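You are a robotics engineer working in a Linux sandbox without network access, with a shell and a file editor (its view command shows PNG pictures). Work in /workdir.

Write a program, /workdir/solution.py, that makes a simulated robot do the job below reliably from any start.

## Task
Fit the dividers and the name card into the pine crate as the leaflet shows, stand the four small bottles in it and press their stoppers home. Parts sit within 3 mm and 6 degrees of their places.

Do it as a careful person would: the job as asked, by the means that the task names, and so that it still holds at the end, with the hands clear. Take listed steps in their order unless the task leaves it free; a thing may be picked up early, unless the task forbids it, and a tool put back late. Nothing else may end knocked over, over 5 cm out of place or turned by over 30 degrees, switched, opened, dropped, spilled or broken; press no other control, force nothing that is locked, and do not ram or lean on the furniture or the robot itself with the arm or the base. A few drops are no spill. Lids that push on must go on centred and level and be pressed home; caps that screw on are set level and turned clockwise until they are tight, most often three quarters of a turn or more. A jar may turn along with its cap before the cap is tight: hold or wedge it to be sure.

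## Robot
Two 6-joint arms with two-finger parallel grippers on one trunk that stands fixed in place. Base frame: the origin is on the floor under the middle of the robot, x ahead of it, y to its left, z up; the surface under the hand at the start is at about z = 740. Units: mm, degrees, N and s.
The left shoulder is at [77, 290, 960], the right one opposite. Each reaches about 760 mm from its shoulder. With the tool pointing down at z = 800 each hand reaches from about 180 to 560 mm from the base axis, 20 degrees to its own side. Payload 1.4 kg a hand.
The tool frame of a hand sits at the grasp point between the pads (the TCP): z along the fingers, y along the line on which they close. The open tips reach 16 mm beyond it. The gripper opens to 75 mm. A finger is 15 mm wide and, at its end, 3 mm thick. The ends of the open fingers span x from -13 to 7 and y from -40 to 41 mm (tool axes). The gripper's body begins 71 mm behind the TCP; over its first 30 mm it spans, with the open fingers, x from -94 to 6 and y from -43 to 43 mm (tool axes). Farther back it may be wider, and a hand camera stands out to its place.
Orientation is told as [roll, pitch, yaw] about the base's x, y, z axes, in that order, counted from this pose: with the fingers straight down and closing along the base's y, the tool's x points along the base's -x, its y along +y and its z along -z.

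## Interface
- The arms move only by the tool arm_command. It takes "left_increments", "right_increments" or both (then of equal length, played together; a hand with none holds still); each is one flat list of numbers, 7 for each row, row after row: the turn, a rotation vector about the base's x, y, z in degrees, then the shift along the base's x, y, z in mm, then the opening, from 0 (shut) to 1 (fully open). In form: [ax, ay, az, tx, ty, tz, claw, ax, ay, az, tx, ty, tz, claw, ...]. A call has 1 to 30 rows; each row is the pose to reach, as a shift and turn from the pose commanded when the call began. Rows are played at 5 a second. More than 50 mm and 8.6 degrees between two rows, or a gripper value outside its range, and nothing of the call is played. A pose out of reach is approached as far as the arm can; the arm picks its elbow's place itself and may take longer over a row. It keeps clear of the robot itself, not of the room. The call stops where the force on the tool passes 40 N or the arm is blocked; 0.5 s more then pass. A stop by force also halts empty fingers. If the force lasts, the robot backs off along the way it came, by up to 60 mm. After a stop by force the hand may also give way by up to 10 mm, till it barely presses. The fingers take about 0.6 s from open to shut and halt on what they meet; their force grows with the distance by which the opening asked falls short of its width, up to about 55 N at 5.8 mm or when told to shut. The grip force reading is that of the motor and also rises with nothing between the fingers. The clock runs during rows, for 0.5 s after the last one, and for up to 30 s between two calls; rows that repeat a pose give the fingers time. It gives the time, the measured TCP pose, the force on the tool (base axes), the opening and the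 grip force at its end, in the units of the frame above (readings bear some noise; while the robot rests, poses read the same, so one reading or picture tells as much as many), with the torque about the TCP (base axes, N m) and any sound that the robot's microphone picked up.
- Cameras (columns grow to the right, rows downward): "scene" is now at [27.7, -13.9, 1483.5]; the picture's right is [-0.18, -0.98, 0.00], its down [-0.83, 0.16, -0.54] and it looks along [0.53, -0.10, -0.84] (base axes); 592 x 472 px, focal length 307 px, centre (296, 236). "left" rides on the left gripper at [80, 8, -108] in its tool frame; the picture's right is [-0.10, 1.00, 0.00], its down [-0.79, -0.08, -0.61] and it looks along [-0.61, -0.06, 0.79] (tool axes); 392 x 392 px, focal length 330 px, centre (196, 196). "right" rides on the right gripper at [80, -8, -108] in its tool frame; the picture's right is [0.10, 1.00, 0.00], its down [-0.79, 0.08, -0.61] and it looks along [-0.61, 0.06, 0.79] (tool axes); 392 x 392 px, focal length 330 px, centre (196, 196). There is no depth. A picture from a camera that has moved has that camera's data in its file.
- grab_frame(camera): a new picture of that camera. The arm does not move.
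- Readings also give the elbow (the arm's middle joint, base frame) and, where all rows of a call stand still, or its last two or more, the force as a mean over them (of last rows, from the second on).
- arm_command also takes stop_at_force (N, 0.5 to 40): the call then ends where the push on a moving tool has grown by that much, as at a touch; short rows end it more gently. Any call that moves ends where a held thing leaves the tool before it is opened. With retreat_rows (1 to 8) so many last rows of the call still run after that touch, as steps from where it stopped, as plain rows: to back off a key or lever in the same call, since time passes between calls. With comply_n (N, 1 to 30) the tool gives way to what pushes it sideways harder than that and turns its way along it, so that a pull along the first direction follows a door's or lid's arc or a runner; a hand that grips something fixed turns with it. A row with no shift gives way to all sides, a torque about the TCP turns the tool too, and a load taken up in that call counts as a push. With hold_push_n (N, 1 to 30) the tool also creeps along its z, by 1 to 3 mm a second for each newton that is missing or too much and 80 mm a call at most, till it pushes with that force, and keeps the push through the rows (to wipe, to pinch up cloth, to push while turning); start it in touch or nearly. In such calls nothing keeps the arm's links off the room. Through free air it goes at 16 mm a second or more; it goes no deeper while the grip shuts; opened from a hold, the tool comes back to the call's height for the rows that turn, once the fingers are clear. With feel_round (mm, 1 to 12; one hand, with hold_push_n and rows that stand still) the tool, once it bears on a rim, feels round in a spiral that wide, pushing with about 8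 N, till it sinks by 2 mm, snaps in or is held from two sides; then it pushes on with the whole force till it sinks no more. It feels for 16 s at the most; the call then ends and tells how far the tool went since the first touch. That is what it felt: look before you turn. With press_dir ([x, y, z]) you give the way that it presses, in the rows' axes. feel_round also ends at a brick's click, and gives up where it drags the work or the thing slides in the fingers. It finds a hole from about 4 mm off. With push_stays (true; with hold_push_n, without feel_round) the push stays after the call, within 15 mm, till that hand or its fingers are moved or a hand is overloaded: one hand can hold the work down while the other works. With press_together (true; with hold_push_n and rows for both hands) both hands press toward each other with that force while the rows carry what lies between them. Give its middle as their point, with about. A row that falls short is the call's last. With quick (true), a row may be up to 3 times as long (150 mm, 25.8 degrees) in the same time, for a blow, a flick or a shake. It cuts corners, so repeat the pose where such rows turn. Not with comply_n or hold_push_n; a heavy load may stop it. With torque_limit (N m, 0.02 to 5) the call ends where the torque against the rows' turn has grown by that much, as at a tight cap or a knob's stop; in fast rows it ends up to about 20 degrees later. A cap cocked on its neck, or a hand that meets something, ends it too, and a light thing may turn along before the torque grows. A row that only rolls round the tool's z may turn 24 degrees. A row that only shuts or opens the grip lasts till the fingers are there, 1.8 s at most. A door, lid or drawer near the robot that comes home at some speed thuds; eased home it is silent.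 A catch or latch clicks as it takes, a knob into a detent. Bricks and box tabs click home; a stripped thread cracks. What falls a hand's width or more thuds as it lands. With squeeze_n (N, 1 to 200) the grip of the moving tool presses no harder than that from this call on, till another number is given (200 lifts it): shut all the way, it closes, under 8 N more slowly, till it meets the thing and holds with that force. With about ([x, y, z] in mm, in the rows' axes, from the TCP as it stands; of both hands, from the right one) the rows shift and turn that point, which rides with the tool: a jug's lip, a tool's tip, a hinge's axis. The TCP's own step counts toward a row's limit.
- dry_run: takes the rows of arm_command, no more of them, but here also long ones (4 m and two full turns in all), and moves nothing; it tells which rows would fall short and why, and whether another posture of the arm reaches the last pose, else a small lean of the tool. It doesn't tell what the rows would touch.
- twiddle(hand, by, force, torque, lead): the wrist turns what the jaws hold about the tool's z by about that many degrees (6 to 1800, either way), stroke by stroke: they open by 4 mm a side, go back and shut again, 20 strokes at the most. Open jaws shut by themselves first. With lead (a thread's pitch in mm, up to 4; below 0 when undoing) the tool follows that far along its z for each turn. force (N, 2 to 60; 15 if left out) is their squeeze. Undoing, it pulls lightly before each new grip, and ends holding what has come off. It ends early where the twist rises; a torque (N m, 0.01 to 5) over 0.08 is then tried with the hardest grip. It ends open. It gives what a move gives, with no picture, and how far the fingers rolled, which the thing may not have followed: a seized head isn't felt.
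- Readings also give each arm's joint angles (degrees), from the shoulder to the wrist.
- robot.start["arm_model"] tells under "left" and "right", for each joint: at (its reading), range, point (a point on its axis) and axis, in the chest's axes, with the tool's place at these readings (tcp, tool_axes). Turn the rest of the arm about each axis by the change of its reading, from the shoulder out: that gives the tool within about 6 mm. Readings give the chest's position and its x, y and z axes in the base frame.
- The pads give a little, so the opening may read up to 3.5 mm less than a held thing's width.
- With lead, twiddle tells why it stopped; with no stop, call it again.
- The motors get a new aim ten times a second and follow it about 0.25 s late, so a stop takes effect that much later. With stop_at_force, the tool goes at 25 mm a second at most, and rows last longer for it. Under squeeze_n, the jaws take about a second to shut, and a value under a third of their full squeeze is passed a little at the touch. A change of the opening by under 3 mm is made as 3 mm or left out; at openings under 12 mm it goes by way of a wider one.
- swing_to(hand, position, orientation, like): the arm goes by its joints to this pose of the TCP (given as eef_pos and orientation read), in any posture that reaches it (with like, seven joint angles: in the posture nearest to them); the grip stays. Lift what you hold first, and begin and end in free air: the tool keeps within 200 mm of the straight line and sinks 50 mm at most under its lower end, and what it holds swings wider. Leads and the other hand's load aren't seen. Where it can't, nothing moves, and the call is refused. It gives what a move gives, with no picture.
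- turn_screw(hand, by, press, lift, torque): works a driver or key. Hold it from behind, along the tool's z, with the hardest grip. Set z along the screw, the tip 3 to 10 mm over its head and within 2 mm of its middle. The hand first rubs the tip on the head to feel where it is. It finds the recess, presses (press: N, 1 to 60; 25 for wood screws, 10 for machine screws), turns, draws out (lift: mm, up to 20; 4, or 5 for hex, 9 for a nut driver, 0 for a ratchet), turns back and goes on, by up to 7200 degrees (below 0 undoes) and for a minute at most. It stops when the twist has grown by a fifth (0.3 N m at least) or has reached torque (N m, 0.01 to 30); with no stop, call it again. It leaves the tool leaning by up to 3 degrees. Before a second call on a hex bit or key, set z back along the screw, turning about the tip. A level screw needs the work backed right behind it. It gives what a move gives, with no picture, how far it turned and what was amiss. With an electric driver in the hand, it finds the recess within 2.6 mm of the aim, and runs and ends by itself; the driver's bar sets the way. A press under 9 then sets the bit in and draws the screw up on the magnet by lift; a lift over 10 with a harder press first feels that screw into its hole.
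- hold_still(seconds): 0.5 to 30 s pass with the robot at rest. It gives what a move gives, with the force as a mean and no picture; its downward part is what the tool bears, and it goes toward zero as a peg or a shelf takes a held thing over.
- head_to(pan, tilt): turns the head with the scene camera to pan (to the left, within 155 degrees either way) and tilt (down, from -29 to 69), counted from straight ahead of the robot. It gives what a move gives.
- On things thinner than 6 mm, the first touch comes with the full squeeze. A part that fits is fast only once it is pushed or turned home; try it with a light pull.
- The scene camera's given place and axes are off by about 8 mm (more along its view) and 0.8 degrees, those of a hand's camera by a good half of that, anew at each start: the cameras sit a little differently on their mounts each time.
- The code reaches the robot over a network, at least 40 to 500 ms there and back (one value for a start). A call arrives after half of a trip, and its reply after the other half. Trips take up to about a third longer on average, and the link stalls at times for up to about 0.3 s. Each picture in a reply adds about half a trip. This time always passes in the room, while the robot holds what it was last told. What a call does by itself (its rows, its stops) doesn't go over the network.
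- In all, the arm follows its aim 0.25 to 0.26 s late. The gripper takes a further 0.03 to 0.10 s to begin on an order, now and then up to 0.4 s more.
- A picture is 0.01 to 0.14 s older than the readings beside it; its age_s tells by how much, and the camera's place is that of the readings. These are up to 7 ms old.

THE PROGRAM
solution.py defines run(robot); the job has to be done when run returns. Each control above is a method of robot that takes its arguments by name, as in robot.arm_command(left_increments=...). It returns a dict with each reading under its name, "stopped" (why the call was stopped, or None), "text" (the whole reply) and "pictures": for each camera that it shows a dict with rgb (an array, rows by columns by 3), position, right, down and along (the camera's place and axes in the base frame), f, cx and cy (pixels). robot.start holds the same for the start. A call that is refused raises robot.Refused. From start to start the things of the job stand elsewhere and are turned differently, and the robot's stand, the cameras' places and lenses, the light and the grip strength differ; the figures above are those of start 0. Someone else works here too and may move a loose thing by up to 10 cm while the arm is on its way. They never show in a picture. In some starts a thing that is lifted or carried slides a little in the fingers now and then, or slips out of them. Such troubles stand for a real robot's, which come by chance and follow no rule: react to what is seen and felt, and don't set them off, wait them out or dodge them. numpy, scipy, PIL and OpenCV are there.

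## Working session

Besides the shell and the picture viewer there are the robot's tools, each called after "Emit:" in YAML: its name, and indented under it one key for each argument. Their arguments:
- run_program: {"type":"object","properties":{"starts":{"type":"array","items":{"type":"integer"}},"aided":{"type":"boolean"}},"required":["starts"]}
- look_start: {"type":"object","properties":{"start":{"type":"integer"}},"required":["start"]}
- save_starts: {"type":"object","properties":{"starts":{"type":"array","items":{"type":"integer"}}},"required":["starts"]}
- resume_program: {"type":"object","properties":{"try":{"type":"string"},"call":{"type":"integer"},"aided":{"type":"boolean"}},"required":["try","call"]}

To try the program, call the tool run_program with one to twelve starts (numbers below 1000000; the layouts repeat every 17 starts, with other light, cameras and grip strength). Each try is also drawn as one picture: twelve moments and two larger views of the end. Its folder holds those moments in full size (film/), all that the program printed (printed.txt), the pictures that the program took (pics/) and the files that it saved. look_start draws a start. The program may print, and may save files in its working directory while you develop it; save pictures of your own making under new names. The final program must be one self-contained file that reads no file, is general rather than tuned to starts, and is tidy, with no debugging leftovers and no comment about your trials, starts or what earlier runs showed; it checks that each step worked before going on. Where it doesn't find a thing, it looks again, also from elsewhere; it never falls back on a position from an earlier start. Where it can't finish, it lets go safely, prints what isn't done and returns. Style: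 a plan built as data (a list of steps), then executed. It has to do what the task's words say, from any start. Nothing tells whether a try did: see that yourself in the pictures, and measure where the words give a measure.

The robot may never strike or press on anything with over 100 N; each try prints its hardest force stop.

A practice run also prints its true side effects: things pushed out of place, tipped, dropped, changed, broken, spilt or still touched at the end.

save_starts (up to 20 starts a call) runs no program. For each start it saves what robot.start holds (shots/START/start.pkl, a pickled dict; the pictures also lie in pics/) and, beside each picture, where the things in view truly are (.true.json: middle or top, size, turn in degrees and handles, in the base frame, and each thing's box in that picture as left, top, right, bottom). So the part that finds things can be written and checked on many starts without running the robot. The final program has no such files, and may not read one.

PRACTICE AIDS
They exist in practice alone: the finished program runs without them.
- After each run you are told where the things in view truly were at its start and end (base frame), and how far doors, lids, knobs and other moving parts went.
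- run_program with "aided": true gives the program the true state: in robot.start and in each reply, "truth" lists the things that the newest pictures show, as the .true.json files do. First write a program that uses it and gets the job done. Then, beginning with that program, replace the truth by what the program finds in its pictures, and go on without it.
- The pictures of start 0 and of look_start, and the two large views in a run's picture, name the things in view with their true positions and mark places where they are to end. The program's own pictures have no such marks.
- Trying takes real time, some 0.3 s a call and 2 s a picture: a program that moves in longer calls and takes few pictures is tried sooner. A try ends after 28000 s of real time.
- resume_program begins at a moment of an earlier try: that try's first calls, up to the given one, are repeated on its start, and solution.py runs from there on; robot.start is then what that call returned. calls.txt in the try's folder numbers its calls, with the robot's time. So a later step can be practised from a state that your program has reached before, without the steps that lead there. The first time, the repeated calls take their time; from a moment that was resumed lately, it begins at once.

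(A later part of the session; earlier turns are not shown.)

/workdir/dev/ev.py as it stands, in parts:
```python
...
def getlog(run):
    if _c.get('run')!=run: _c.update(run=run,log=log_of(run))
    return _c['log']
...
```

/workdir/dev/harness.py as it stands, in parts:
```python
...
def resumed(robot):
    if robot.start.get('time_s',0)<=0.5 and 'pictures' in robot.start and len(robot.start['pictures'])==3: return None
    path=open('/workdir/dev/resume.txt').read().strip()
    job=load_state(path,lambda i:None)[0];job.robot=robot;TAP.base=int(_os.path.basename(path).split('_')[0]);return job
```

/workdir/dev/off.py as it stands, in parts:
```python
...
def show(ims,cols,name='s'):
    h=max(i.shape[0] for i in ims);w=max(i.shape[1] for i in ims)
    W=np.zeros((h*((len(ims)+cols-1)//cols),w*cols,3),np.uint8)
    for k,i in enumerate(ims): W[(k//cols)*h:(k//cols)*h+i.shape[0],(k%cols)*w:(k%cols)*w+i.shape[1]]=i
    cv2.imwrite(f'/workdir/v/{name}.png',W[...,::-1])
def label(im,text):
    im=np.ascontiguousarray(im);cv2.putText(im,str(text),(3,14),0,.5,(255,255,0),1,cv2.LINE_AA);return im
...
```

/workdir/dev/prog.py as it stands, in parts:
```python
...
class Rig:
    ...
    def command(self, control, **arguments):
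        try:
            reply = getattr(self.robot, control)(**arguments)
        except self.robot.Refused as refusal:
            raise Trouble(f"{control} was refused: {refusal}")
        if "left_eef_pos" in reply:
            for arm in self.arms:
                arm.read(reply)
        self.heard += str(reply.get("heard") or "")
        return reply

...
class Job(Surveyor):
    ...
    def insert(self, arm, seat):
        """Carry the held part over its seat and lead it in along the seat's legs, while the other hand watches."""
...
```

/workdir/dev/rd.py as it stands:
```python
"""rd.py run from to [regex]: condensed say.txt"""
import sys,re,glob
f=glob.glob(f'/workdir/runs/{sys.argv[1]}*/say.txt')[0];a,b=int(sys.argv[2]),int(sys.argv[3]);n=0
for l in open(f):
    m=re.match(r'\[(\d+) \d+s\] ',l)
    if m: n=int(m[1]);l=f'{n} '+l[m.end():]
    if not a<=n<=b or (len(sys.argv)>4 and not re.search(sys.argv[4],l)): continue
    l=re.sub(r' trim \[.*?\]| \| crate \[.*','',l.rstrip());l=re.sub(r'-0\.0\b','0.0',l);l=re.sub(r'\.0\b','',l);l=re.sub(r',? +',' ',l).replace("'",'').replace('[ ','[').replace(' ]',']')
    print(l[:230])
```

```bash
cd /workdir && cat src/g_grasps.py src/e1_room.py
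```

```text
# ---------------------------------------------------------------------- choosing grasps

Grip = namedtuple("Grip", "pose width opening cost seats")  # pose: the part's in the tool frame; seats: fit for the last move
Grasp = namedtuple("Grasp", "arm grip pick place score")
STANDOFF, LIFT = 55.0, 30.0
AT_EASE = 14.0  # the score from which a grasp is taken without looking for another way


def grip_at(point, heading, tilt, pinch, *details):
    """Fingers that lean forward by tilt and meet the part's point at pinch mm beyond the TCP."""
    tool = shift(*point) @ spin("z", heading) @ spin("y", -tilt) @ FINGERS_DOWN @ shift(1.0, 0, -pinch)
    return Grip(inverse(tool), *details)


@functools.lru_cache(None)
def grips_of(shape):
    if shape is BOTTLE:
        return ([grip_at((0, 0, 179), 0, tilt, 2, 2 * COLLAR_RADIUS, 52, abs(tilt - 25) / 12, True) for tilt in range(5, 61, 5)]
                + [grip_at((0, 0, 80), 0, tilt, 4, 51, WIDEST, 6, False) for tilt in range(50, 76, 5)])
    if shape is STOPPER:
        return ([grip_at((0, 0, 25.5), 0, tilt, 8, 2 * CAP_RADIUS, 50, abs(tilt - 25) / 10, True) for tilt in range(10, 61, 5)]
                + [grip_at((0, 0, 25), 0, tilt, 8, 2 * CAP_RADIUS, 41, 4, False) for tilt in range(-135, 136, 15)]
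                + [grip_at((0, 0, 8), 0, side * tilt, 10, 2 * CORK_RADIUS, 44, 5, False) for side in (1, -1) for tilt in (135, 150, 165)]
                + [Grip(shift(z=10) @ spin("x", side * 90) @ shift(z=-STOPPER_HEIGHT / 2), STOPPER_HEIGHT, 46, 9, False)
                   for side in (1, -1)])
    offsets, depth = ((0, 12, -12), 1) if shape is CARD else ((30, -30, -42), 5)
    return [grip_at((0, -side * offset, shape.height - depth), 90 * side, tilt, 0, 2 * shape.solids[0].half[0], 30,
                    abs(tilt) / 8 + (abs(offset) > 40), True)
            for side in (1, -1) for offset in offsets for tilt in (-20, -10, 0, 10, 20, 30, 40, 45, 50, 55)]


def equivalents(shape, pose, grip, taking):
    """The poses that the part may as well be said to have. A stopper that is gripped end to end comes level."""
    if shape is STOPPER and abs(grip.pose[1, 2]) > 0.5 and 45 < lean_of(pose) < 135:
        middle = apply(pose, [(0, 0, STOPPER_HEIGHT / 2)])[0]
        pose = shift(*middle) @ spin("z", heading_of(pose)) @ spin("y", 90) @ shift(z=-STOPPER_HEIGHT / 2)
    return pose @ spin("z", np.arange(0, 360, 10) if shape in NAMES else np.array([0] if shape is CARD or taking else [0, 180]))


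def rate_grips(room, thing, pose, rise, taking, grips=()):
    """For each arm and grip: how well it takes the part from, or brings it to, this pose, and at which equivalent pose.

    To take a plate that stands far off, the hand may be turned against it; that jams it far less about the upright.
    """
    grips, screens = grips or grips_of(thing.shape), Solids(room.solids([thing]))
    scores, best = np.full((2, len(grips)), -np.inf), np.zeros((2, len(grips), 4, 4))
    for (i, arm), (k, grip) in itertools.product(enumerate(room.arms), enumerate(grips)):
        poses = equivalents(thing.shape, pose, grip, taking)
        tools = poses @ inverse(grip.pose)
        steep = tools[:, 2, 2] < -0.3
        if not steep.any() or thing.shape is BOTTLE and grip.seats and lean_of(pose) > 45:
            continue
        tools, ease = tools[steep], -25 * abs(tools[steep, 2, 1])
        stations = np.stack([tools, tools @ shift(z=-STANDOFF), shift(z=rise) @ tools], 1)
        if taking:
            ease -= 12 * screens.hide(thing.middle, place_of(stations[:, 1] @ arm.mount))
        if taking and thing.shape not in NAMES:
            stations = within_reach(arm, stations)
            ease -= turn_of(stations[:, 0] @ inverse(tools)) ** 2 @ (1, 1, 0.12)
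        angles = arm.solve(stations)
        room_left, elbow = joint_room(angles).min(1), angles[..., 2].min(1)
        ease += 1.5 * np.minimum(room_left, 8) - abs(angles[:, 0, 4:]).sum(1) / 40
        ease -= np.maximum(abs(angles[..., 2] - 6) - 44, 0).max(1) / 3
        tried = [n for n in np.argsort(-np.nan_to_num(ease, nan=-1e3))[:14] if room_left[n] > 2 and elbow[n] > STRETCHED]
        if tried:
            gaps = room.clearance(arm, angles[tried].reshape(-1, 6), grip.opening, [thing], alone=True).reshape(-1, 3).min(1)
            rating = np.where(gaps > 1.5, ease[tried] + 4 * np.sqrt(gaps.clip(0, 25)), -np.inf)
            scores[i, k], best[i, k] = rating.max() - grip.cost, poses[steep][tried[np.argmax(rating)]]
    return scores, best


def best_grasp(room, thing, source, target, seating):
    """The best arm and grip among those rated for both ends."""
    grips = grips_of(thing.shape)
    both = np.minimum(source[0], target[0]) + 0.3 * np.maximum(source[0], target[0])
    both[:, [seating and not grip.seats for grip in grips]] = -np.inf
    i, k = np.unravel_index(np.argmax(both), both.shape)
    return Grasp(room.arms[i], grips[k], source[1][i, k], target[1][i, k], both[i, k])


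def free_spots(room, thing, count):
    """Places on the board with room around them."""
    points = places(room, 15.0)
    local = apply(inverse(room.board), points)
    points = points[(abs(local[:, :2]) < BOARD_SOLID.half[:2] - 35).all(1) & (local[:, 1] < -150 - 40 * (thing.shape is BOTTLE))]
    block = Solid(room.board @ STOPPER_BLOCK.pose, STOPPER_BLOCK.half, False)
    gaps = Solids(room.solids([thing]) + [block]).distance(points + 15 * UP)
    return points[peaks(points, np.where(gaps > 42, gaps.clip(0, 90) - abs(points[:, 1]) / 30, 0), 55, count)]


def plan_relay(room, thing, target):
    """The best grasp that brings a part to a free spot from which it gets to its rated target, if it has one."""
    source = rate_grips(room, thing, thing.pose, LIFT, True)
    rests = [shift(*spot) for spot in free_spots(room, thing, 8)]
    if thing.shape is STOPPER and lean_of(thing.pose) > 45:
        rests += [spot @ shift(z=2) @ lying(STOPPER, heading, 93) for spot in rests[:4] for heading in range(0, 360, 30)]
    grasps = []
    for rest in rests:
        rated = rate_grips(room, thing, rest, LIFT, False)
        grasp = best_grasp(room, thing, source, rated, False)
        if target and np.isfinite(grasp.score):
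            if lean_of(rest) > 45:
                rated = rate_grips(room, thing, at_rest(room, thing.shape, rest), LIFT, True)
            onward = best_grasp(room, thing, rated, target, True).score
            grasp = grasp._replace(score=min(grasp.score, max(onward, -20 - lean_of(rest) / 10)))
        grasps.append(grasp)
    return max(grasps, key=lambda grasp: grasp.score, default=Grasp(*[None] * 4, -np.inf))


def at_rest(room, shape, pose):
    """How a bottle or stopper that is let go in this pose comes to stand or lie."""
    upright = lean_of(pose) < 30
    point = apply(pose, [(0, 0, 0 if upright else shape.height / 2)])
    place = shift(*point[0, :2], room.ground(point)[0])
    return place if upright else place @ lying(shape, heading_of(pose))


# -------------------------------------------------------------------- room and routing

RACKS = [("long divider", LONG_DIVIDER, (-20, 230)), ("short divider", SHORT_DIVIDER, (70, 230)), ("name card", CARD, (-100, 230))]
STOPPER_BLOCK = box(-108, -11, -384, -300, 0, 18)
TRUNK = [box(-250, 120, -150, 150, 300, 1600), box(-250, 168, -435, 435, 300, 855)]  # the head's post, the arms' platform


class Room:
    """What stands where, and how the arms get round it."""

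    def __init__(self, arms):
        self.arms = arms
        self.board = shift(480, 80, BOARD_Z)
        self.things = []
        self.random = np.random.default_rng(0)

    def other(self, arm):
        return next(a for a in self.arms if a is not arm)

    def fixtures(self):
        """The table, the board with its racks and block, the leaflet behind it, and the trunk."""
        on_board = [BOARD_SOLID, STOPPER_BLOCK, box(215, 600, -300, 170, -20, 270), box(330, 600, -1500, 1500, -20, 1000),
                    box(-215, 600, -1500, 1500, -200, TABLE_Z - BOARD_Z)]
        for _, shape, (x, y) in RACKS:
            half = shape.solids[0].half + 4
            on_board.append(box(x - half[0], x + half[0], y - half[1], y + half[1], 0, 14))
        return [Solid(self.board @ s.pose, s.half, s.round) for s in on_board] + TRUNK

    def solids(self, without=(), grown=False):
        """The solids of all things that stand on their own."""
        held = [arm.held for arm in self.arms]
        return [s for thing in self.things if thing not in without and thing not in held
                for s in thing.solids(grown=thing.doubt * grown)]

    def ground(self, points):
        """Height of the surface on which a thing at each point stands."""
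        on_board = (abs(apply(inverse(self.board), points)[:, :2]) < BOARD_SOLID.half[:2] + 4).all(1)
        return np.where(on_board, BOARD_Z, TABLE_Z)

    def clearance(self, arm, angles, opening=None, without=(), load=None, alone=False):
        """For each posture, how far the arm and its load (shape, pose in the tool frame) keep from everything."""
        angles = np.atleast_2d(angles)
        result = np.full(len(angles), -100.0)
        possible = np.flatnonzero(joint_room(angles) >= 0)
        solids = Solids(self.fixtures() + self.solids(without, grown=True))
        for chunk in np.array_split(possible, len(possible) // 64 + 1) if len(possible) else []:
            centres, radii = arm.balls(angles[chunk], arm.opening if opening is None else opening)
            if load:
                shape, grip = load
                centres = np.concatenate([centres, apply(arm.tool(angles[chunk]) @ grip, shape.balls[:, :3])], 1)
                radii = np.r_[radii, shape.balls[:, 3]]
            gaps = (solids.distance(centres[:, FOREARM:]) - radii[FOREARM:]).min(1)
            own = norm(centres[:, HAND:, None] - centres[:, None, :FOREARM + 4]) - radii[HAND:, None] - radii[:FOREARM + 4]
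            gaps[own.min((1, 2)) < 8] = -50
            result[chunk] = gaps if alone else np.minimum(gaps, self.spacing(arm, centres, radii))
        return result

    def spacing(self, arm, centres, radii):
        """For each set of balls, the gap to the other arm beyond what the robot itself insists on."""
        other_centres, other_radii = self.other(arm).space()
        big = other_radii > 10
        return (norm(centres[:, :, None] - other_centres[big]) - radii[:, None] - other_radii[big]).min((1, 2)) - 30

    def route(self, arm, goal):
        """Postures that lead the arm, with what it holds, to the goal; None if there is no way."""
        load = arm.held and (arm.held.shape, arm.grip)
        ends = np.clip(np.array([arm.angles, goal]), *LIMITS)
        end_gaps = self.clearance(arm, ends, load=load)
        upright = bool(load) and arm.held.shape is BOTTLE
        leans = [lean_of(tool @ arm.grip) for tool in arm.tool(ends)] if upright else [180]

        def height(angles):
            centres, radii = arm.balls(angles, arm.opening)
            return (centres[..., 2] - radii).min(-1)

        def allowed(angles, margin, level):
            away = sweep(angles[:, None], ends)
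            needed = np.minimum(margin + arm.doubt, (end_gaps - 1 + 0.15 * away).min(1))
            good = self.clearance(arm, angles, load=load) >= needed
            good &= height(angles) >= np.minimum(level, (height(ends) - 2 + 0.3 * away).min(1))
            if upright:
                good &= (arm.tool(angles) @ arm.grip)[:, 2, 2] >= np.cos(np.radians(max(leans) + 12)) - (max(leans) > 80)
            return good

        aloft = 0 if load else BOARD_Z + BOTTLE_HEIGHT + 20  # an empty hand stays above whatever may have been moved
        for margin, level, count in ((40, aloft, 150), (22, aloft, 300), (22, 0, 300), (12, 0, 600), *[(6, 0, 150), (6, 0, 900)] * 3):
            stops = self._stops(arm, ends, count, upright)
            nodes = np.r_[ends, stops[allowed(stops, margin, level)]]
            path = shortest_path(nodes, lambda angles: allowed(angles, margin, level).all())
            if path is not None:
                return path
        return None

    def _stops(self, arm, ends, count, upright):
        """Random postures through which a route may lead."""
        random, tools = self.random, arm.tool(ends)
        share = random.uniform(-0.2, 1.2, count).clip(0, 1)
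        middle = ends[0] + share[:, None] * (ends[1] - ends[0])
        nearest = tools[(share > 0.5).astype(int)]
        strays = random.normal(0, 1, (count, 3)) + UP * random.uniform(0, 1.2, (count, 1))
        places = place_of(arm.tool(middle)) + strays * random.uniform(10, 110 + count / 10, (count, 1))
        poses = spin("z", middle[:, 0] - ends[(share > 0.5).astype(int), 0] + random.normal(0, 20, count)) @ nearest
        poses = poses @ spin("y", random.normal(0, 4 if upright else 20, count))
        poses[:, :3, 3] = places
        backs = [tool @ shift(z=-d) for tool in tools for d in (30, 70, 120)]
        ups = [shift(z=d) @ tool for tool in tools for d in (30, 70, 120, 200)]
        stops = arm.solve(np.r_[poses, backs, ups])
        if not upright:
            stops = np.r_[stops, middle[::3] + random.normal(0, 16, middle[::3].shape)]
        return stops[joint_room(stops) > 1]

    def viewpoints(self, arm, target, distances, without=(), count=5000):
        """Free postures from which the arm's camera faces the target's points, and the share of them that it sees."""
        random, middle = self.random, target.mean(0)
        bearing = np.degrees(np.arctan2(*(middle - place_of(arm.base))[1::-1]))
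        tools = (spin("z", bearing + random.uniform(-100, 100, count)) @ spin("y", random.uniform(-50, 30, count))
                 @ spin("x", random.normal(0, 12, count)) @ FINGERS_DOWN)
        ray = unit(np.c_[random.uniform(-0.1, 0.1, count), random.uniform(-0.35, -0.05, count), np.ones(count)])
        aimed = apply(arm.mount, ray * random.uniform(*distances, (count, 1)))
        tools[:, :3, 3] = middle - np.einsum("nij,nj->ni", tools[:, :3, :3], aimed)
        angles = arm.solve(tools)
        angles = angles[joint_room(angles) > 4][:400]
        angles = angles[self.clearance(arm, angles, WIDEST) > 22 + arm.doubt]
        other = self.other(arm)
        balls, solids = other.balls(other.angles, other.opening), Solids(self.solids(without))
        return angles, np.array([(in_frame(camera, target) & in_sight(place_of(camera), target, solids, balls)).mean()
                                 for camera in arm.tool(angles) @ arm.mount])


def in_frame(camera, points):
    """Which points a hand's camera has in its picture, beside or between its open fingers."""
    x, y, depth = apply(inverse(camera), points).T
    return (abs(x) < 0.56 * depth) & (y > -0.56 * depth) & (y < np.where(abs(x) > 0.17 * depth, -0.12, 0.36) * depth)


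def along_path(a, b, pitch):
    count = int(sweep(a, b) / pitch) + 1
    return a + (b - a) * (np.arange(1, count + 1) / count)[:, None]


def shortest_path(nodes, allowed):
    """A short way from node 0 to node 1. Legs are checked only when a way would use them; the more fail, the shorter they get."""
    lengths = sweep(nodes[:, None], nodes)
    checked, blocked = np.zeros((2, *lengths.shape), bool)
    for failures in range(150):
        costs = ~blocked * (60 + lengths * (1 + lengths * failures ** 2 / 60000))
        previous = dijkstra(costs, indices=0, return_predecessors=True)[1]
        if previous[1] < 0:
            return None
        way = [1]
        while way[0] != 0:
            way.insert(0, previous[way[0]])
        for a, b in zip(way, way[1:]):
            if not checked[a, b]:
                checked[a, b] = checked[b, a] = True
                samples = along_path(nodes[a], nodes[b], 14)
                if not (allowed(samples[2::5] if len(samples) > 5 else samples) and allowed(samples)):
                    blocked[a, b] = blocked[b, a] = True
                    break
        else:
            return nodes[way]
    return None
```

View /workdir/runs/022_start130/film.png

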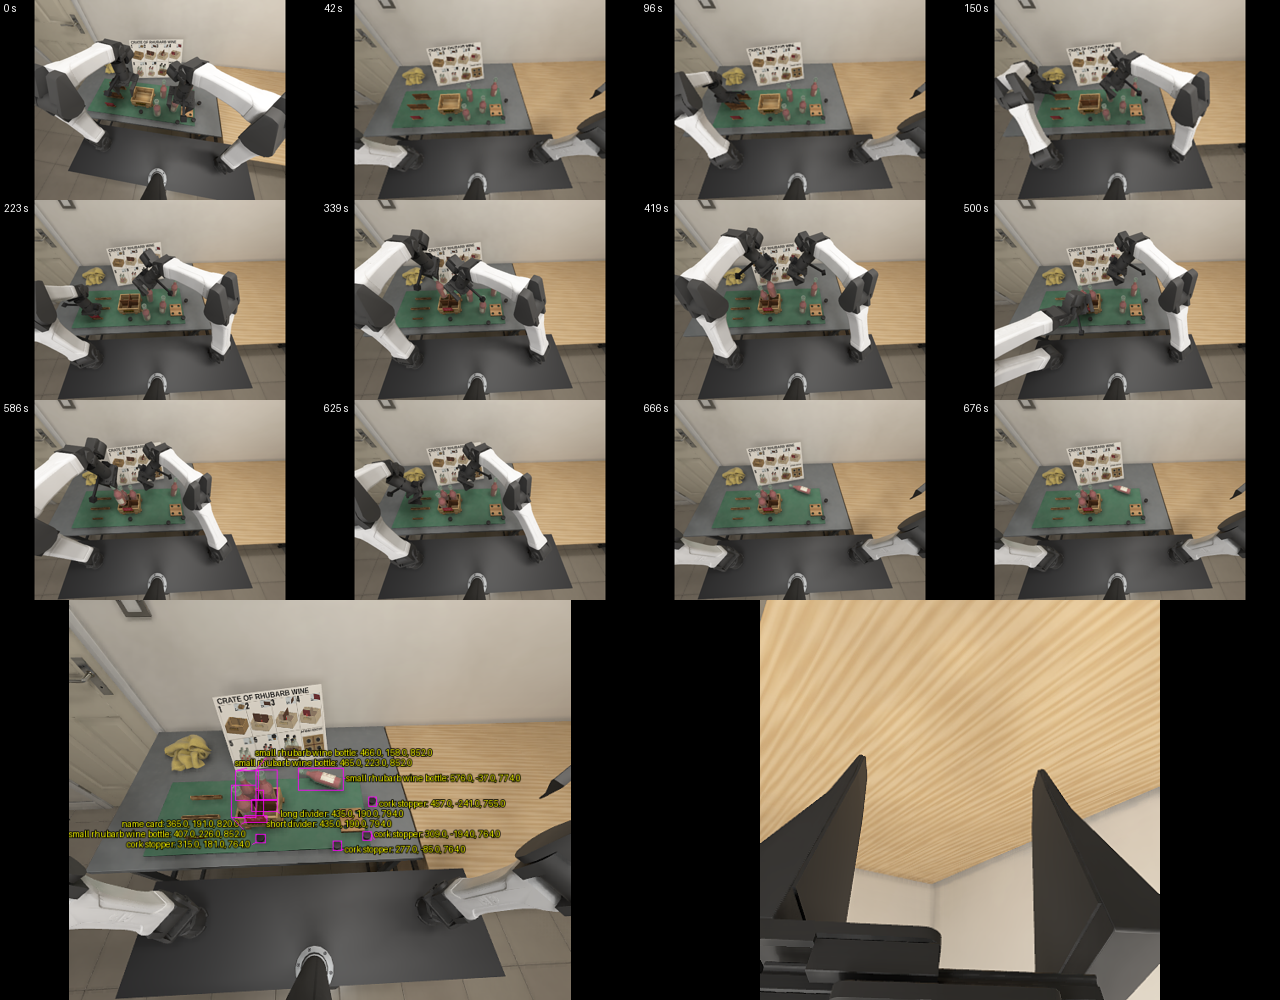

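```bash
cd /workdir && python3 dev/rd.py 022_start130 284 298 | cut -c1-200; python3 dev/rd.py 022_start130 114 121 | cut -c1-200; python3 dev/rd.py 022_start128 133 170 | cut -c1-200; ls runs/022_start130/dbg | tail -5;  cat src/e2_finding.py
```

```text
287 gauge [bottle bottle bottle crate] n [[116 118 0] [78 123 0] [73 55 0] [95 111 0]] sup [0.78 0.78 0.68 0.88] x [[-0.5 -0.1 0.1 -0.7 -0.4 -0.7] [0 0 0 -0.3 -0.2 0] [0 0 0 0 0 0] [0 0 0 1.5 -0.2 -0.
287 ===== stand the front right bottle in the crate
287 plan bottle [538. -129. 844.] 0 left tilt 55 [-2. 0. 179.] lean 0 score 36 direct
292 gauge [bottle] n [[80]] sup [0.68] x [[0.1 0.1 0 3.1 -0.3 -2.8]]
294 gauge [bottle] n [[82 18]] sup [0.45] x [[0.1 0 0 -0.1 0.2 0]]
294 TROUBLE the bottle is not where it was seen
294 ===== stand the front right bottle in the crate
297 survey None [(array([553. -109. 774.]) 90 0.69)]
297 survey None [(array([467. -223. 740.]) 0 1) (array([287. -69. 749.]) 0 1) (array([322. 196. 749.]) 0 1) (array([320. -177. 749.]) 0 0.96) (array([227. -202. 740.]) 0 0.61)]
297 TROUBLE found no part that could be brought there
297 ===== stand the front right bottle in the crate
298 survey None [(array([553. -109. 774.]) 90 0.67)]
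298 survey None [(array([467. -223. 740.]) 0 1) (array([287. -69. 749.]) 0 1) (array([322. 196. 749.]) 0 1) (array([320. -177. 749.]) 0 0.96) (array([225. -201. 740.]) 0 0.62)]
298 TROUBLE found no part that could be brought there
298 ===== stand the front right bottle in the crate
114 askew 55 55 [11.6 0.2 -0. -0.3 4.5 0.7]
114 gauge [name card crate] n [[46 36] [72 164]] sup [0.67 0.94] x [[0.1 0 0.1 -0.2 -1.3 -0.2] [0 -0.1 0 -0.3 -0.3 0.1] [-0.1 0 -0.1 -0.1 1 -0.3]]
114 ===== have all stoppers within reach
114 plan stopper [322. 196. 764.] 0 right tilt 30 0 lean 0 score 23 (array([559. -17. 749.]) 0)
118 gauge [stopper] n [[53]] sup [0.77] x [[0.4 0.1 0 -0.8 1.9 -0.2]]
120 gauge [stopper] n [[52 19]] sup [0.51] x [[0.1 0.1 0 0.2 0.3 -0.2]]
120 survey right []
120 TROUBLE the stopper is not where it was seen
120 ===== stand the back left bottle in the crate
133 askew 84 71 [3.3 -0.1 0.5 0.2 2.5 -0.5]
133 gauge [name card crate] n [[60 45] [74 155]] sup [0.8 0.93] x [[0.1 0 0 -0.5 -0.1 -0.2] [0 0 0 0 0.3 0.1] [-0.2 -0.1 0.6 0.3 0.5 -2.1]]
133 ===== have all stoppers within reach
136 survey None [(array([273. -375. 740.]) 0 1) (array([323. -129. 749.]) 0 1) (array([482. -99. 749.]) 0 0.98) (array([260. 64. 740.]) 0 0.67)]
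136 look left 161 1 [38. 121. 222.]
139 survey left [(array([483. -99. 748.]) 0 0.91) (array([533. -10. 749.]) 0 0.85)]
139 updated stopper 1
139 plan stopper [533. -10. 764.] 0 left tilt 25 0 lean 0 score 14 (array([356. -197. 749.]) 0)
142 gauge [stopper] n [[0]] sup [0.] x [[0 0 0 0 0 0]]
144 gauge [stopper] n [[0 0]] sup [0.] x [[0 0 0 0 0 0]]
146 closed 0 lag [-1.03 -0.11 -1.03] off [-0.06 -0.01 0.03 -1.38 0.14 -0.5]
146 TROUBLE the fingers missed the stopper
146 ===== have all stoppers within reach
151 survey None [(array([495. -282. 748.]) 0 0.97) (array([291. -306. 750.]) 0 0.93) (array([276. 29. 750.]) 0 0.86) (array([494. -386. 765.]) 90 0.62)]
151 survey None [(array([273. -375. 740.]) 0 1) (array([323. -129. 749.]) 0 1) (array([482. -99. 749.]) 0 0.98) (array([255. 61. 740.]) 0 0.67) (array([274. -349. 749.]) 0 0.6)]
151 plan stopper [533. -10. 764.] 0 left tilt 25 0 lean 0 score 14 (array([356. -197. 749.]) 0)
154 gauge [stopper] n [[0]] sup [0.] x [[0 0 0 0 0 0]]
156 gauge [stopper] n [[0 0]] sup [0.] x [[0 0 0 0 0 0]]
158 closed 0 lag [1.34 0.22 0.89] off [-0.16 0.19 0.02 1.69 -0.14 0.2]
158 TROUBLE the fingers missed the stopper
158 ===== have all stoppers within reach
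163 survey None [(array([494. -282. 748.]) 0 0.97) (array([291. -306. 750.]) 0 0.95) (array([276. 29. 750.]) 0 0.86) (array([512. -389. 766.]) 90 0.53)]
163 survey None [(array([273. -375. 740.]) 0 1) (array([323. -129. 749.]) 0 1) (array([482. -99. 749.]) 0 0.98) (array([215. -344. 740.]) 0 0.57)]
163 plan stopper [533. -10. 764.] 0 left tilt 25 0 lean 0 score 14 (array([356. -197. 749.]) 0)
166 gauge [stopper] n [[0]] sup [0.] x [[0 0 0 0 0 0]]
168 gauge [stopper] n [[0 0]] sup [0.] x [[0 0 0 0 0 0]]
170 closed 0 lag [0.97 -0.22 2.91] off [-0.15 0.07 -0.15 2.15 0.27 2.21]
170 TROUBLE the fingers missed the stopper
170 ===== stand the back left bottle in the crate
270.jpg
277.jpg
287.jpg
292.jpg
294.jpg


# ---------------------------------------------------------------------- finding things

Find = namedtuple("Find", "pose score")
WORK_AREA = (-215, 215, -720, 480)  # in the board's frame
# Samples of a bottle's picture: height on its axis, offset across it, and the weights of pink and of pale glass
STENCIL = np.array([(z, side * r, 1 / 24, 0) for z, r in zip(range(94, 137, 6), (16, 16, 16, 14, 12, 10, 7, 5)) for side in (-1, 0, 1)]
                   + [(z, side * r, -1 / 20, 0) for z, r in ((95, 30), (110, 29), (125, 27), (140, 24), (170, 5)) for side in (-1, 1)]
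                   + [(z, side * 9, 0, 1 / 20) for z in (172, 178, 184, 190) for side in (-1, 1)]
                   + [(z, side * 10, 1 / 80, 0) for z in (10, 30, 50, 70) for side in (-1, 1)])
STOPPER_SKIN = np.array([(r * np.cos(a), r * np.sin(a), z)
                         for r, z in ((4, 0), (8.9, 5), (8.9, 11), (12, 19), (14.4, 25), (10, 31), (5, 31))
                         for a in np.radians(np.arange(0, 360, 36))])


def ramp(value, low, high):
    return np.clip((value - low) / (high - low), 0, 1)


def find_board(view):
    """The board's pose, roughly: the green rectangle on the table."""
    x, y = np.meshgrid(np.arange(100, 900, 4.0), np.arange(-800, 800, 4.0))
    pixels = view.project(np.dstack([x, y, np.full(x.shape, BOARD_Z)]))
    redness, seen = view.lookup(view.tints[..., 0], pixels), view.lookup(view.free, pixels) > 0
    green = seen & (redness < np.percentile(redness[seen], [6, 50]) @ (0.6, 0.4))
    green = cv2.morphologyEx(green.astype(np.uint8), cv2.MORPH_OPEN, np.ones((3, 3)))
    _, patch, stats, _ = cv2.connectedComponentsWithStats(green)
    green = (green > 0) & (stats[patch, 4] > 0.15 * stats[1:, 4].max(initial=0))
    if green.sum() < 4000:
        raise Trouble("the work board is not in view")
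    (x, y), (width, height), angle = cv2.minAreaRect(np.c_[x[green], y[green]].astype(np.float32))
    return shift(x, y, BOARD_Z) @ spin("z", (angle + 90 * (width > height) + 90) % 180 - 90)


def anchor(view):
    """Fit the board and the crate on it to a picture from the head: the board's pose and the camera's error."""
    rough = find_board(view)

    def poses(x):
        return view.pose @ motion(x[:6]), moved(rough, [0, 0, x[6], x[7], x[8], 0])

    terms = [Term(view, BOARD, poses, []), Term(view, CRATE, poses, [])]
    spread = np.array([0.6, 0.6, 0.6, 5, 5, 9, 2, 30, 30])
    starts = [slide(terms[1], spread, 20) + 9 * depth * np.eye(9)[5] for depth in (-1.5, 0, 1.5)]
    best = max([fit(terms, spread, 18)] + [fit(terms, spread, 7, start) for start in starts], key=lambda f: sum(f.count))
    if min(best.support) < 0.65:
        raise Trouble("the crate was not found on the board")
    return poses(best.x)[1], motion(best.x[:6])


def board_tint(views, room):
    """The tint of the board in these pictures; other colours are told from it."""
    points = apply(room.board, [(x, y, 1) for x in range(-140, 141, 20) for y in range(-280, 381, 20)])
    solids = Solids(room.solids(grown=True))
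    return np.median(np.concatenate([v.lookup(v.tints, v.project(points[v.shows(points, solids)])) for v in views]), 0)


def places(room, pitch, near=None, within=0.0):
    """A grid of points on the table and the board."""
    x, y = np.meshgrid(np.arange(*WORK_AREA[:2], pitch), np.arange(*WORK_AREA[2:], pitch))
    points = apply(room.board, np.c_[x.ravel(), y.ravel(), np.zeros(x.size)])
    if near is not None:
        points = points[norm(points[:, :2] - near[:2]) < within]
    points[:, 2] = room.ground(points)
    return points


def peaks(points, scores, apart, count):
    """Indices of the best scores, no two of them closer than apart."""
    scores, found = scores.copy(), []
    while len(found) < count and scores.max(initial=0) > 0:
        found.append(np.argmax(scores))
        scores[norm(points - points[found[-1]]) < apart] = 0
    return found


def lying(shape, heading, lean=90):
    """Pose of a bottle or stopper that lies on its side, with its middle over the origin."""
    pose = spin("z", heading) @ spin("y", lean) @ shift(z=-(BOTTLE_HEIGHT if shape is BOTTLE else STOPPER_HEIGHT) / 2)
    return shift(z=-lowest(shape, pose)) @ pose


def lowest(shape, pose):
    """Height of the lowest point of a part that is made of cylinders."""
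    return min((pose @ s.pose)[2, 3] - s.half[2] * abs(pose[2, 2]) - s.half[0] * norm(pose[2, :2]) for s in shape.solids)


# A stopper stands on either end, or lies on the edges of cap and cork, or on the side of its cap
STOPPER_RESTS = ([np.eye(4), shift(z=STOPPER_HEIGHT) @ spin("x", 180)]
                 + [lying(STOPPER, heading, lean) for lean in (73, 93) for heading in range(0, 360, 30)])


def find_bottles(view, tint, room, known, near=None, within=0.0):
    """Bottles in the picture other than the known things, by the pink of their filling."""
    tints, eye = view.tints - tint, place_of(view.pose)
    classes = np.dstack([ramp(tints @ (1, 1, 0), 0.54, 0.72), ramp(norm(tints[..., :2] - (0.18, 0.07)), 0.13, 0.06)])
    solids = [s for thing in known for s in thing.solids()]
    classes[view.cover([s for thing in known if thing.shape in (BOTTLE, CARD) for s in thing.solids(grown=2)])] = 0
    classes[view.free == 0] = 0

    def scores(poses):
        axis = poses[:, None, :3, 2]
        spine = place_of(poses)[:, None] + STENCIL[:, :1] * axis
        pixels = view.project(spine + STENCIL[:, 1:2] * unit(np.cross(axis, spine - eye)))
        return (view.lookup(classes, pixels) * STENCIL[:, 2:]).sum((1, 2)) / 1.4

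    standing = shift(*places(room, 3.0, near, within).T)
    fallen = shift(*places(room, 7.0, near, within + 40).T)
    fallen = fallen[view.lookup(classes[..., 0], view.project(place_of(fallen) + 25 * UP)) > 0.1]
    groups = [standing, np.concatenate([fallen @ lying(BOTTLE, heading) for heading in range(0, 360, 10)])]
    groups = [poses[view.lookup(classes[..., 0], view.project(apply(poses, [(0, 0, 112)])[:, 0])) > 0.3] for poses in groups]
    finds = []
    while len(finds) < 4:
        tried = []
        for poses, on_side in zip(groups, (False, True)):
            spines = apply(poses, [(0, 0, 30), (0, 0, 110)])
            free = Solids(solids).distance(spines).min(1, initial=1e3) > 18
            for k in peaks(spines.reshape(-1, 6), scores(poses) * free - 0.25, 14, 4):
                pose, result = refine(view, BOTTLE, poses[k], [0.3, 0.3, 0.3 + 6 * on_side, 6, 6, 2], 6, solids)
                score = (scores(pose[None])[0] + result.support[0]) / 2 * min(1, result.count[0] / 40)
                tried.append(Find(pose, score - (0.02 if view.arm else 0.12) * on_side))
        best = max(tried, key=lambda find: find.score, default=None)
        if best is None or best.score < 0.48:
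            break
        finds.append(best)
        bottle = Thing("bottle", BOTTLE, best.pose)
        solids = solids + bottle.solids()
        classes[view.cover(bottle.solids(grown=1))] = 0
    return finds


def find_stoppers(view, tint, room, known, near=None, within=0.0):
    """Stoppers in the picture other than the known things, by the dark rims of their caps."""
    solids, eye = [s for thing in known for s in thing.solids()], place_of(view.pose)
    block = Solid(room.board @ STOPPER_BLOCK.pose, STOPPER_BLOCK.half - (8, 8, 0), False)  # its holes look like caps
    points = places(room, 3.0, near, within) + 20 * UP
    points = points[view.lookup(view.free, view.project(points)) > 0]
    points = points[Solids(solids + [block]).distance(points - 6 * UP) > 9]
    tints = view.tints - tint
    darkest = cv2.erode(tints[..., 2], np.ones((3, 3))) if view.arm else tints[..., 2]
    grey = ramp(norm(tints[..., :2] - (0.33, 0.17)), 0.22, 0.12)
    points = points[view.lookup(cv2.dilate(grey, np.ones((25, 25))), view.project(points)) > 0.5]
    ray = unit(points - eye)
    across = unit(np.cross(ray, UP))
    spokes = sum(f(np.radians(np.arange(0, 360, 30)))[:, None] * axis[:, None]
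                 for f, axis in ((np.cos, across), (np.sin, np.cross(ray, across))))
    *inner, outer = (view.project(points[:, None] + radius * spokes) for radius in (6, 9, 11.5, 14, 21))
    depth = view.lookup(darkest, outer) - np.min([view.lookup(darkest, pixels) for pixels in inner], 0)
    contrast = ramp(depth + norm(view.lookup(tints, outer)[..., :2] - (0.33, 0.17)), 0.06, 0.3)
    scores = (contrast * np.maximum(view.lookup(grey, inner[0]), view.lookup(grey, inner[2]))).mean(1)
    finds = []
    for k in peaks(points, scores - 0.45, 10, 8 if view.arm else 30):
        tried = []
        for rest in STOPPER_RESTS[:None if view.arm else 1]:
            cap = apply(rest, [(0, 0, 25)])[0]
            pose = shift(*(points[k] + ray[k] * (cap[2] - 20) / ray[k, 2] - cap)) @ rest
            tried.append(weigh_stopper(view, tint, pose, 7, solids))
            if tried[0].score > 0.75:
                break
        pose, score = max(tried, key=lambda find: find.score)
        if not view.arm:
            pose = shift(*ray[k] * (room.ground(place_of(pose)[None])[0] - pose[2, 3]) / ray[k, 2]) @ pose
            middle = view.lookup(tints, view.project(apply(pose, [(0, 0, 26)])))[0]
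            score = (score + scores[k]) / 2 * ramp(middle[2], 0.3, -0.2) * ramp(norm(middle[:2] - (0.33, 0.17)), 0.5, 0.15)
        finds.append(Find(pose, score))
    kept = []
    for find in sorted(finds, key=lambda find: -find.score):
        if find.score > 0.55 and Solids(solids + [block]).distance(apply(find.pose, [(0, 0, 22)])) > 10:
            kept.append(find)
            solids = solids + Thing("stopper", STOPPER, find.pose).solids()
    return kept


def weigh_stopper(view, tint, pose, reach, screens):
    """Fit a stopper near this pose. It scores by its outline, less where cap and cork have the wrong colours."""
    on_side = 45 < lean_of(pose) < 135
    pose, result = refine(view, STOPPER, pose, [0.3 + 3 * on_side] * 2 + [0.3 + 20 * on_side, 6, 6, 2.5], reach, screens)
    points = apply(pose, STOPPER_SKIN)
    seen = view.shows(points, Solids(screens + Thing("stopper", STOPPER, pose).solids()))
    corky = ramp(view.lookup(view.tints, view.project(points))[:, 1] - tint[1], 0.06, -0.08)
    wrong = abs(corky - (STOPPER_SKIN[:, 2] < CORK_LENGTH))[seen]
    return Find(pose, result.support[0] * min(1, result.count[0] / 30) - bool(view.arm) * wrong.sum() / max(len(wrong), 1))
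```

```bash
cd /workdir && python3 - <<'EOF'
import cv2,numpy as np
def rd(p):
    im=cv2.imread(p);return cv2.resize(im,None,fx=0.62,fy=0.62,interpolation=cv2.INTER_AREA)
a=rd('runs/022_start130/dbg/294.jpg');b=rd('runs/022_start130/dbg/120.jpg');c=rd('runs/022_start128/dbg/144.jpg')
cv2.imwrite('v/s.png',np.vstack([a,b,c]))
EOF
python3 - <<'EOF'
import sys;sys.path.insert(0,'/workdir/dev')
from ev import *
log=getlog('022_start130')
for i in range(286,298):
    n,k,o=log[i]
    print(i,n,list(k)[0] if k else '',len(k.get('left_increments',k.get('right_increments',[])))//7,o.get('time_s'),o.get('left_eef_pos'),o.get('left_orientation'),o.get('left_wrist_force'),o.get('left_gripper_width'),repr(o.get('heard')))
EOF
```

```text
286 grab_frame camera 0 None None None None None None
287 grab_frame camera 0 None None None None None None
288 arm_command left_increments 4 628.0 [394.6, 342.7, 925.6] [0.1, -27.9, -80.2] [1.0, -0.3, 0.7] 52.0 None
289 arm_command right_increments 29 634.6 [394.5, 342.7, 925.5] [0.1, -27.9, -80.2] [-0.1, -0.2, 0.7] 52.0 None
290 arm_command left_increments 17 639.0 [499.9, 24.1, 1078.3] [41.7, -30.0, -109.0] [3.2, -1.0, 0.7] 52.0 None
291 arm_command left_increments 17 643.0 [486.2, -121.6, 974.7] [-3.7, -58.1, -36.6] [-3.1, 2.4, -2.5] 52.0 None
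292 grab_frame camera 0 None None None None None None
293 arm_command left_increments 18 647.3 [510.3, -141.8, 950.5] [-3.8, -57.7, -36.3] [-0.1, 0.6, -0.6] 52.0 None
294 grab_frame camera 0 None None None None None None
295 arm_command left_increments 17 651.7 [517.5, 394.6, 1053.1] [-1.3, -37.9, 21.5] [0.2, -0.8, -0.7] 52.0 None
296 arm_command left_increments 16 655.5 [229.1, 541.0, 1084.1] [0.1, -20.0, 55.1] [0.4, 0.1, 1.1] 52.0 None
297 grab_frame camera 0 None None None None None None
```

View /workdir/v/s.png

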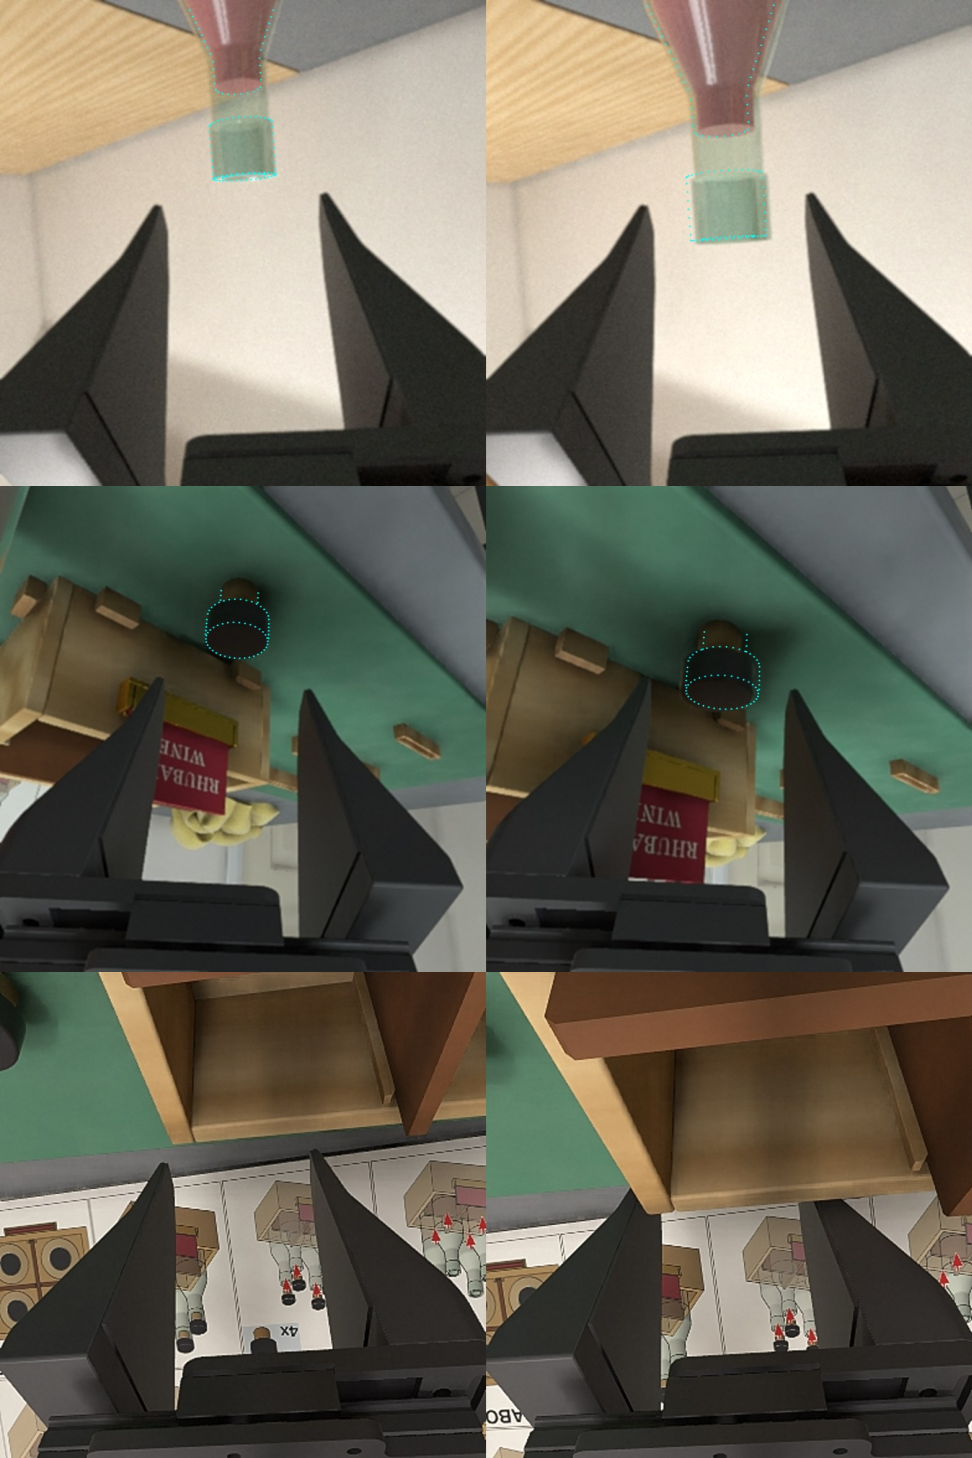

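```bash
cd /workdir && python3 dev/rd.py 022_start128 546 570 | cut -c1-200 | head -24; python3 - <<'EOF'
import sys;sys.path.insert(0,'/workdir/dev')
from ev import *
log=getlog('022_start128')
for i in range(139,171):
    n,k,o=log[i]
    if n=='arm_command' and 'left_increments' in k: print(i,o.get('left_eef_pos'),o.get('left_orientation'),o.get('left_wrist_force'),o.get('left_gripper_width'),o.get('heard') or '')
ims=[]
for i in [139,142,154,166]+[i for i in range(546,591) if log[i][0]=='grab_frame' and log[i][1]['camera']!='scene'][:4]:
    p=list(log[i][2]['pictures'].values())[0];ims.append(label(p['rgb'].copy(),i))
show(ims,4)
EOF
```

```text
546 ===== put in the stopper of the front right bottle
546 TROUBLE found no part that could be brought there
546 ===== put in the stopper of the front right bottle
549 survey None []
549 survey None [(array([627. 108. 740.]) 0 0.73) (array([628. 15. 740.]) 0 0.73) (array([584. 35. 749.]) 0 0.7) (array([215. -344. 740.]) 0 0.56)]
550 survey None [(array([627. 108. 740.]) 0 0.73) (array([628. 15. 740.]) 0 0.72) (array([584. 35. 749.]) 0 0.71) (array([215. -344. 740.]) 0 0.55)]
550 look left 17 1 [-157. 6. 267.]
553 survey left [(array([554. 30. 765.]) 94 0.72)]
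553 TROUBLE found no part that could be brought there
553 ===== put in the stopper of the front right bottle
555 survey None []
555 survey None [(array([583. 35. 749.]) 0 0.73) (array([628. 15. 740.]) 0 0.73) (array([627. 107. 740.]) 0 0.64)]
556 survey None [(array([627. 108. 740.]) 0 0.73) (array([584. 35. 749.]) 0 0.72) (array([628. 15. 740.]) 0 0.72) (array([215. -344. 740.]) 0 0.6)]
556 look left 16 1 [-199. 73. 245.]
558 survey left [(array([556. 27. 756.]) 73 0.59)]
558 look right 104 1 [-124. -36. 266.]
561 survey right [(array([556. 27. 756.]) 73 0.56)]
561 look left 232 0.33 [21. 159. 307.]
563 survey left [(array([557. 28. 758.]) 71 0.9)]
563 TROUBLE found no part that could be brought there
563 ===== put in the stopper of the front right bottle
566 survey None []
566 survey None [(array([628. 15. 740.]) 0 0.72) (array([583. 35. 749.]) 0 0.72) (array([627. 107. 740.]) 0 0.62) (array([215. -344. 740.]) 0 0.58)]
567 survey None [(array([628. 15. 740.]) 0 0.73) (array([584. 35. 749.]) 0 0.71) (array([627. 107. 740.]) 0 0.63) (array([216. -345. 740.]) 0 0.59)]
140 [553.2, 52.6, 904.3] [19.7, -5.9, -119.2] [-2.5, 1.6, -0.7] 49.7 
141 [503.7, -28.0, 848.2] [-6.2, -28.0, 5.0] [1.6, -0.4, 0.8] 49.7 
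143 [517.8, -28.7, 815.8] [-5.8, -27.8, 5.2] [4.8, -4.4, -0.2] 49.7 
145 [525.9, -29.3, 793.8] [-5.7, -27.9, 5.0] [-0.1, -0.6, 0.8] 49.7 
146 [525.1, -29.3, 792.3] [-5.7, -27.7, 5.2] [-0.4, 1.2, -0.5] 0.0 
147 [525.2, -29.3, 792.4] [-5.7, -27.7, 5.2] [-0.3, 1.2, 0.1] 20.0 
148 [525.0, -26.9, 830.3] [-5.2, -27.3, 5.0] [0.7, -0.3, -0.1] 20.0 
149 [481.2, 368.9, 1029.0] [-2.4, -23.4, 34.9] [-1.8, -0.7, -2.0] 20.0 
150 [227.5, 540.6, 1086.4] [0.3, -20.2, 54.7] [0.8, 0.7, 0.7] 20.0 
152 [226.8, 539.5, 1086.1] [0.3, -19.9, 54.8] [0.2, 0.0, -0.3] 49.9 
153 [499.6, -25.6, 848.2] [-5.8, -27.4, 4.8] [-1.6, 1.5, 0.9] 49.9 
155 [515.3, -30.0, 813.9] [-5.7, -27.7, 5.1] [2.5, -2.5, -0.1] 49.9 
157 [526.4, -28.6, 793.2] [-5.7, -27.7, 5.1] [-1.6, 0.8, -0.2] 49.9 
158 [527.5, -28.9, 794.3] [-5.8, -27.9, 5.2] [1.0, -0.3, 0.1] 0.0 
159 [527.2, -28.3, 792.9] [-5.8, -27.8, 5.2] [1.8, -0.4, -0.3] 20.0 
160 [525.3, -25.1, 831.5] [-5.3, -27.4, 5.0] [-0.7, 0.9, -0.8] 20.0 
161 [453.0, 386.5, 962.2] [2.2, -10.3, 10.0] [2.4, -0.3, 0.0] 20.0 
162 [228.1, 539.9, 1083.4] [0.3, -19.8, 54.5] [0.9, 0.3, 0.0] 20.0 
164 [227.5, 538.5, 1084.0] [0.2, -19.9, 54.8] [1.2, 0.9, 1.0] 49.9 
165 [502.7, -27.9, 843.3] [-5.6, -27.3, 4.9] [-2.2, 1.9, 0.0] 49.9 
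167 [515.6, -28.3, 811.6] [-5.6, -27.5, 4.9] [-2.1, 1.7, 1.0] 49.9 
169 [526.9, -29.2, 796.2] [-5.6, -27.8, 5.0] [-1.8, 1.6, 0.2] 49.9 
170 [527.1, -29.3, 796.3] [-5.7, -27.8, 5.0] [-1.8, 1.1, -0.5] 0.0 
```

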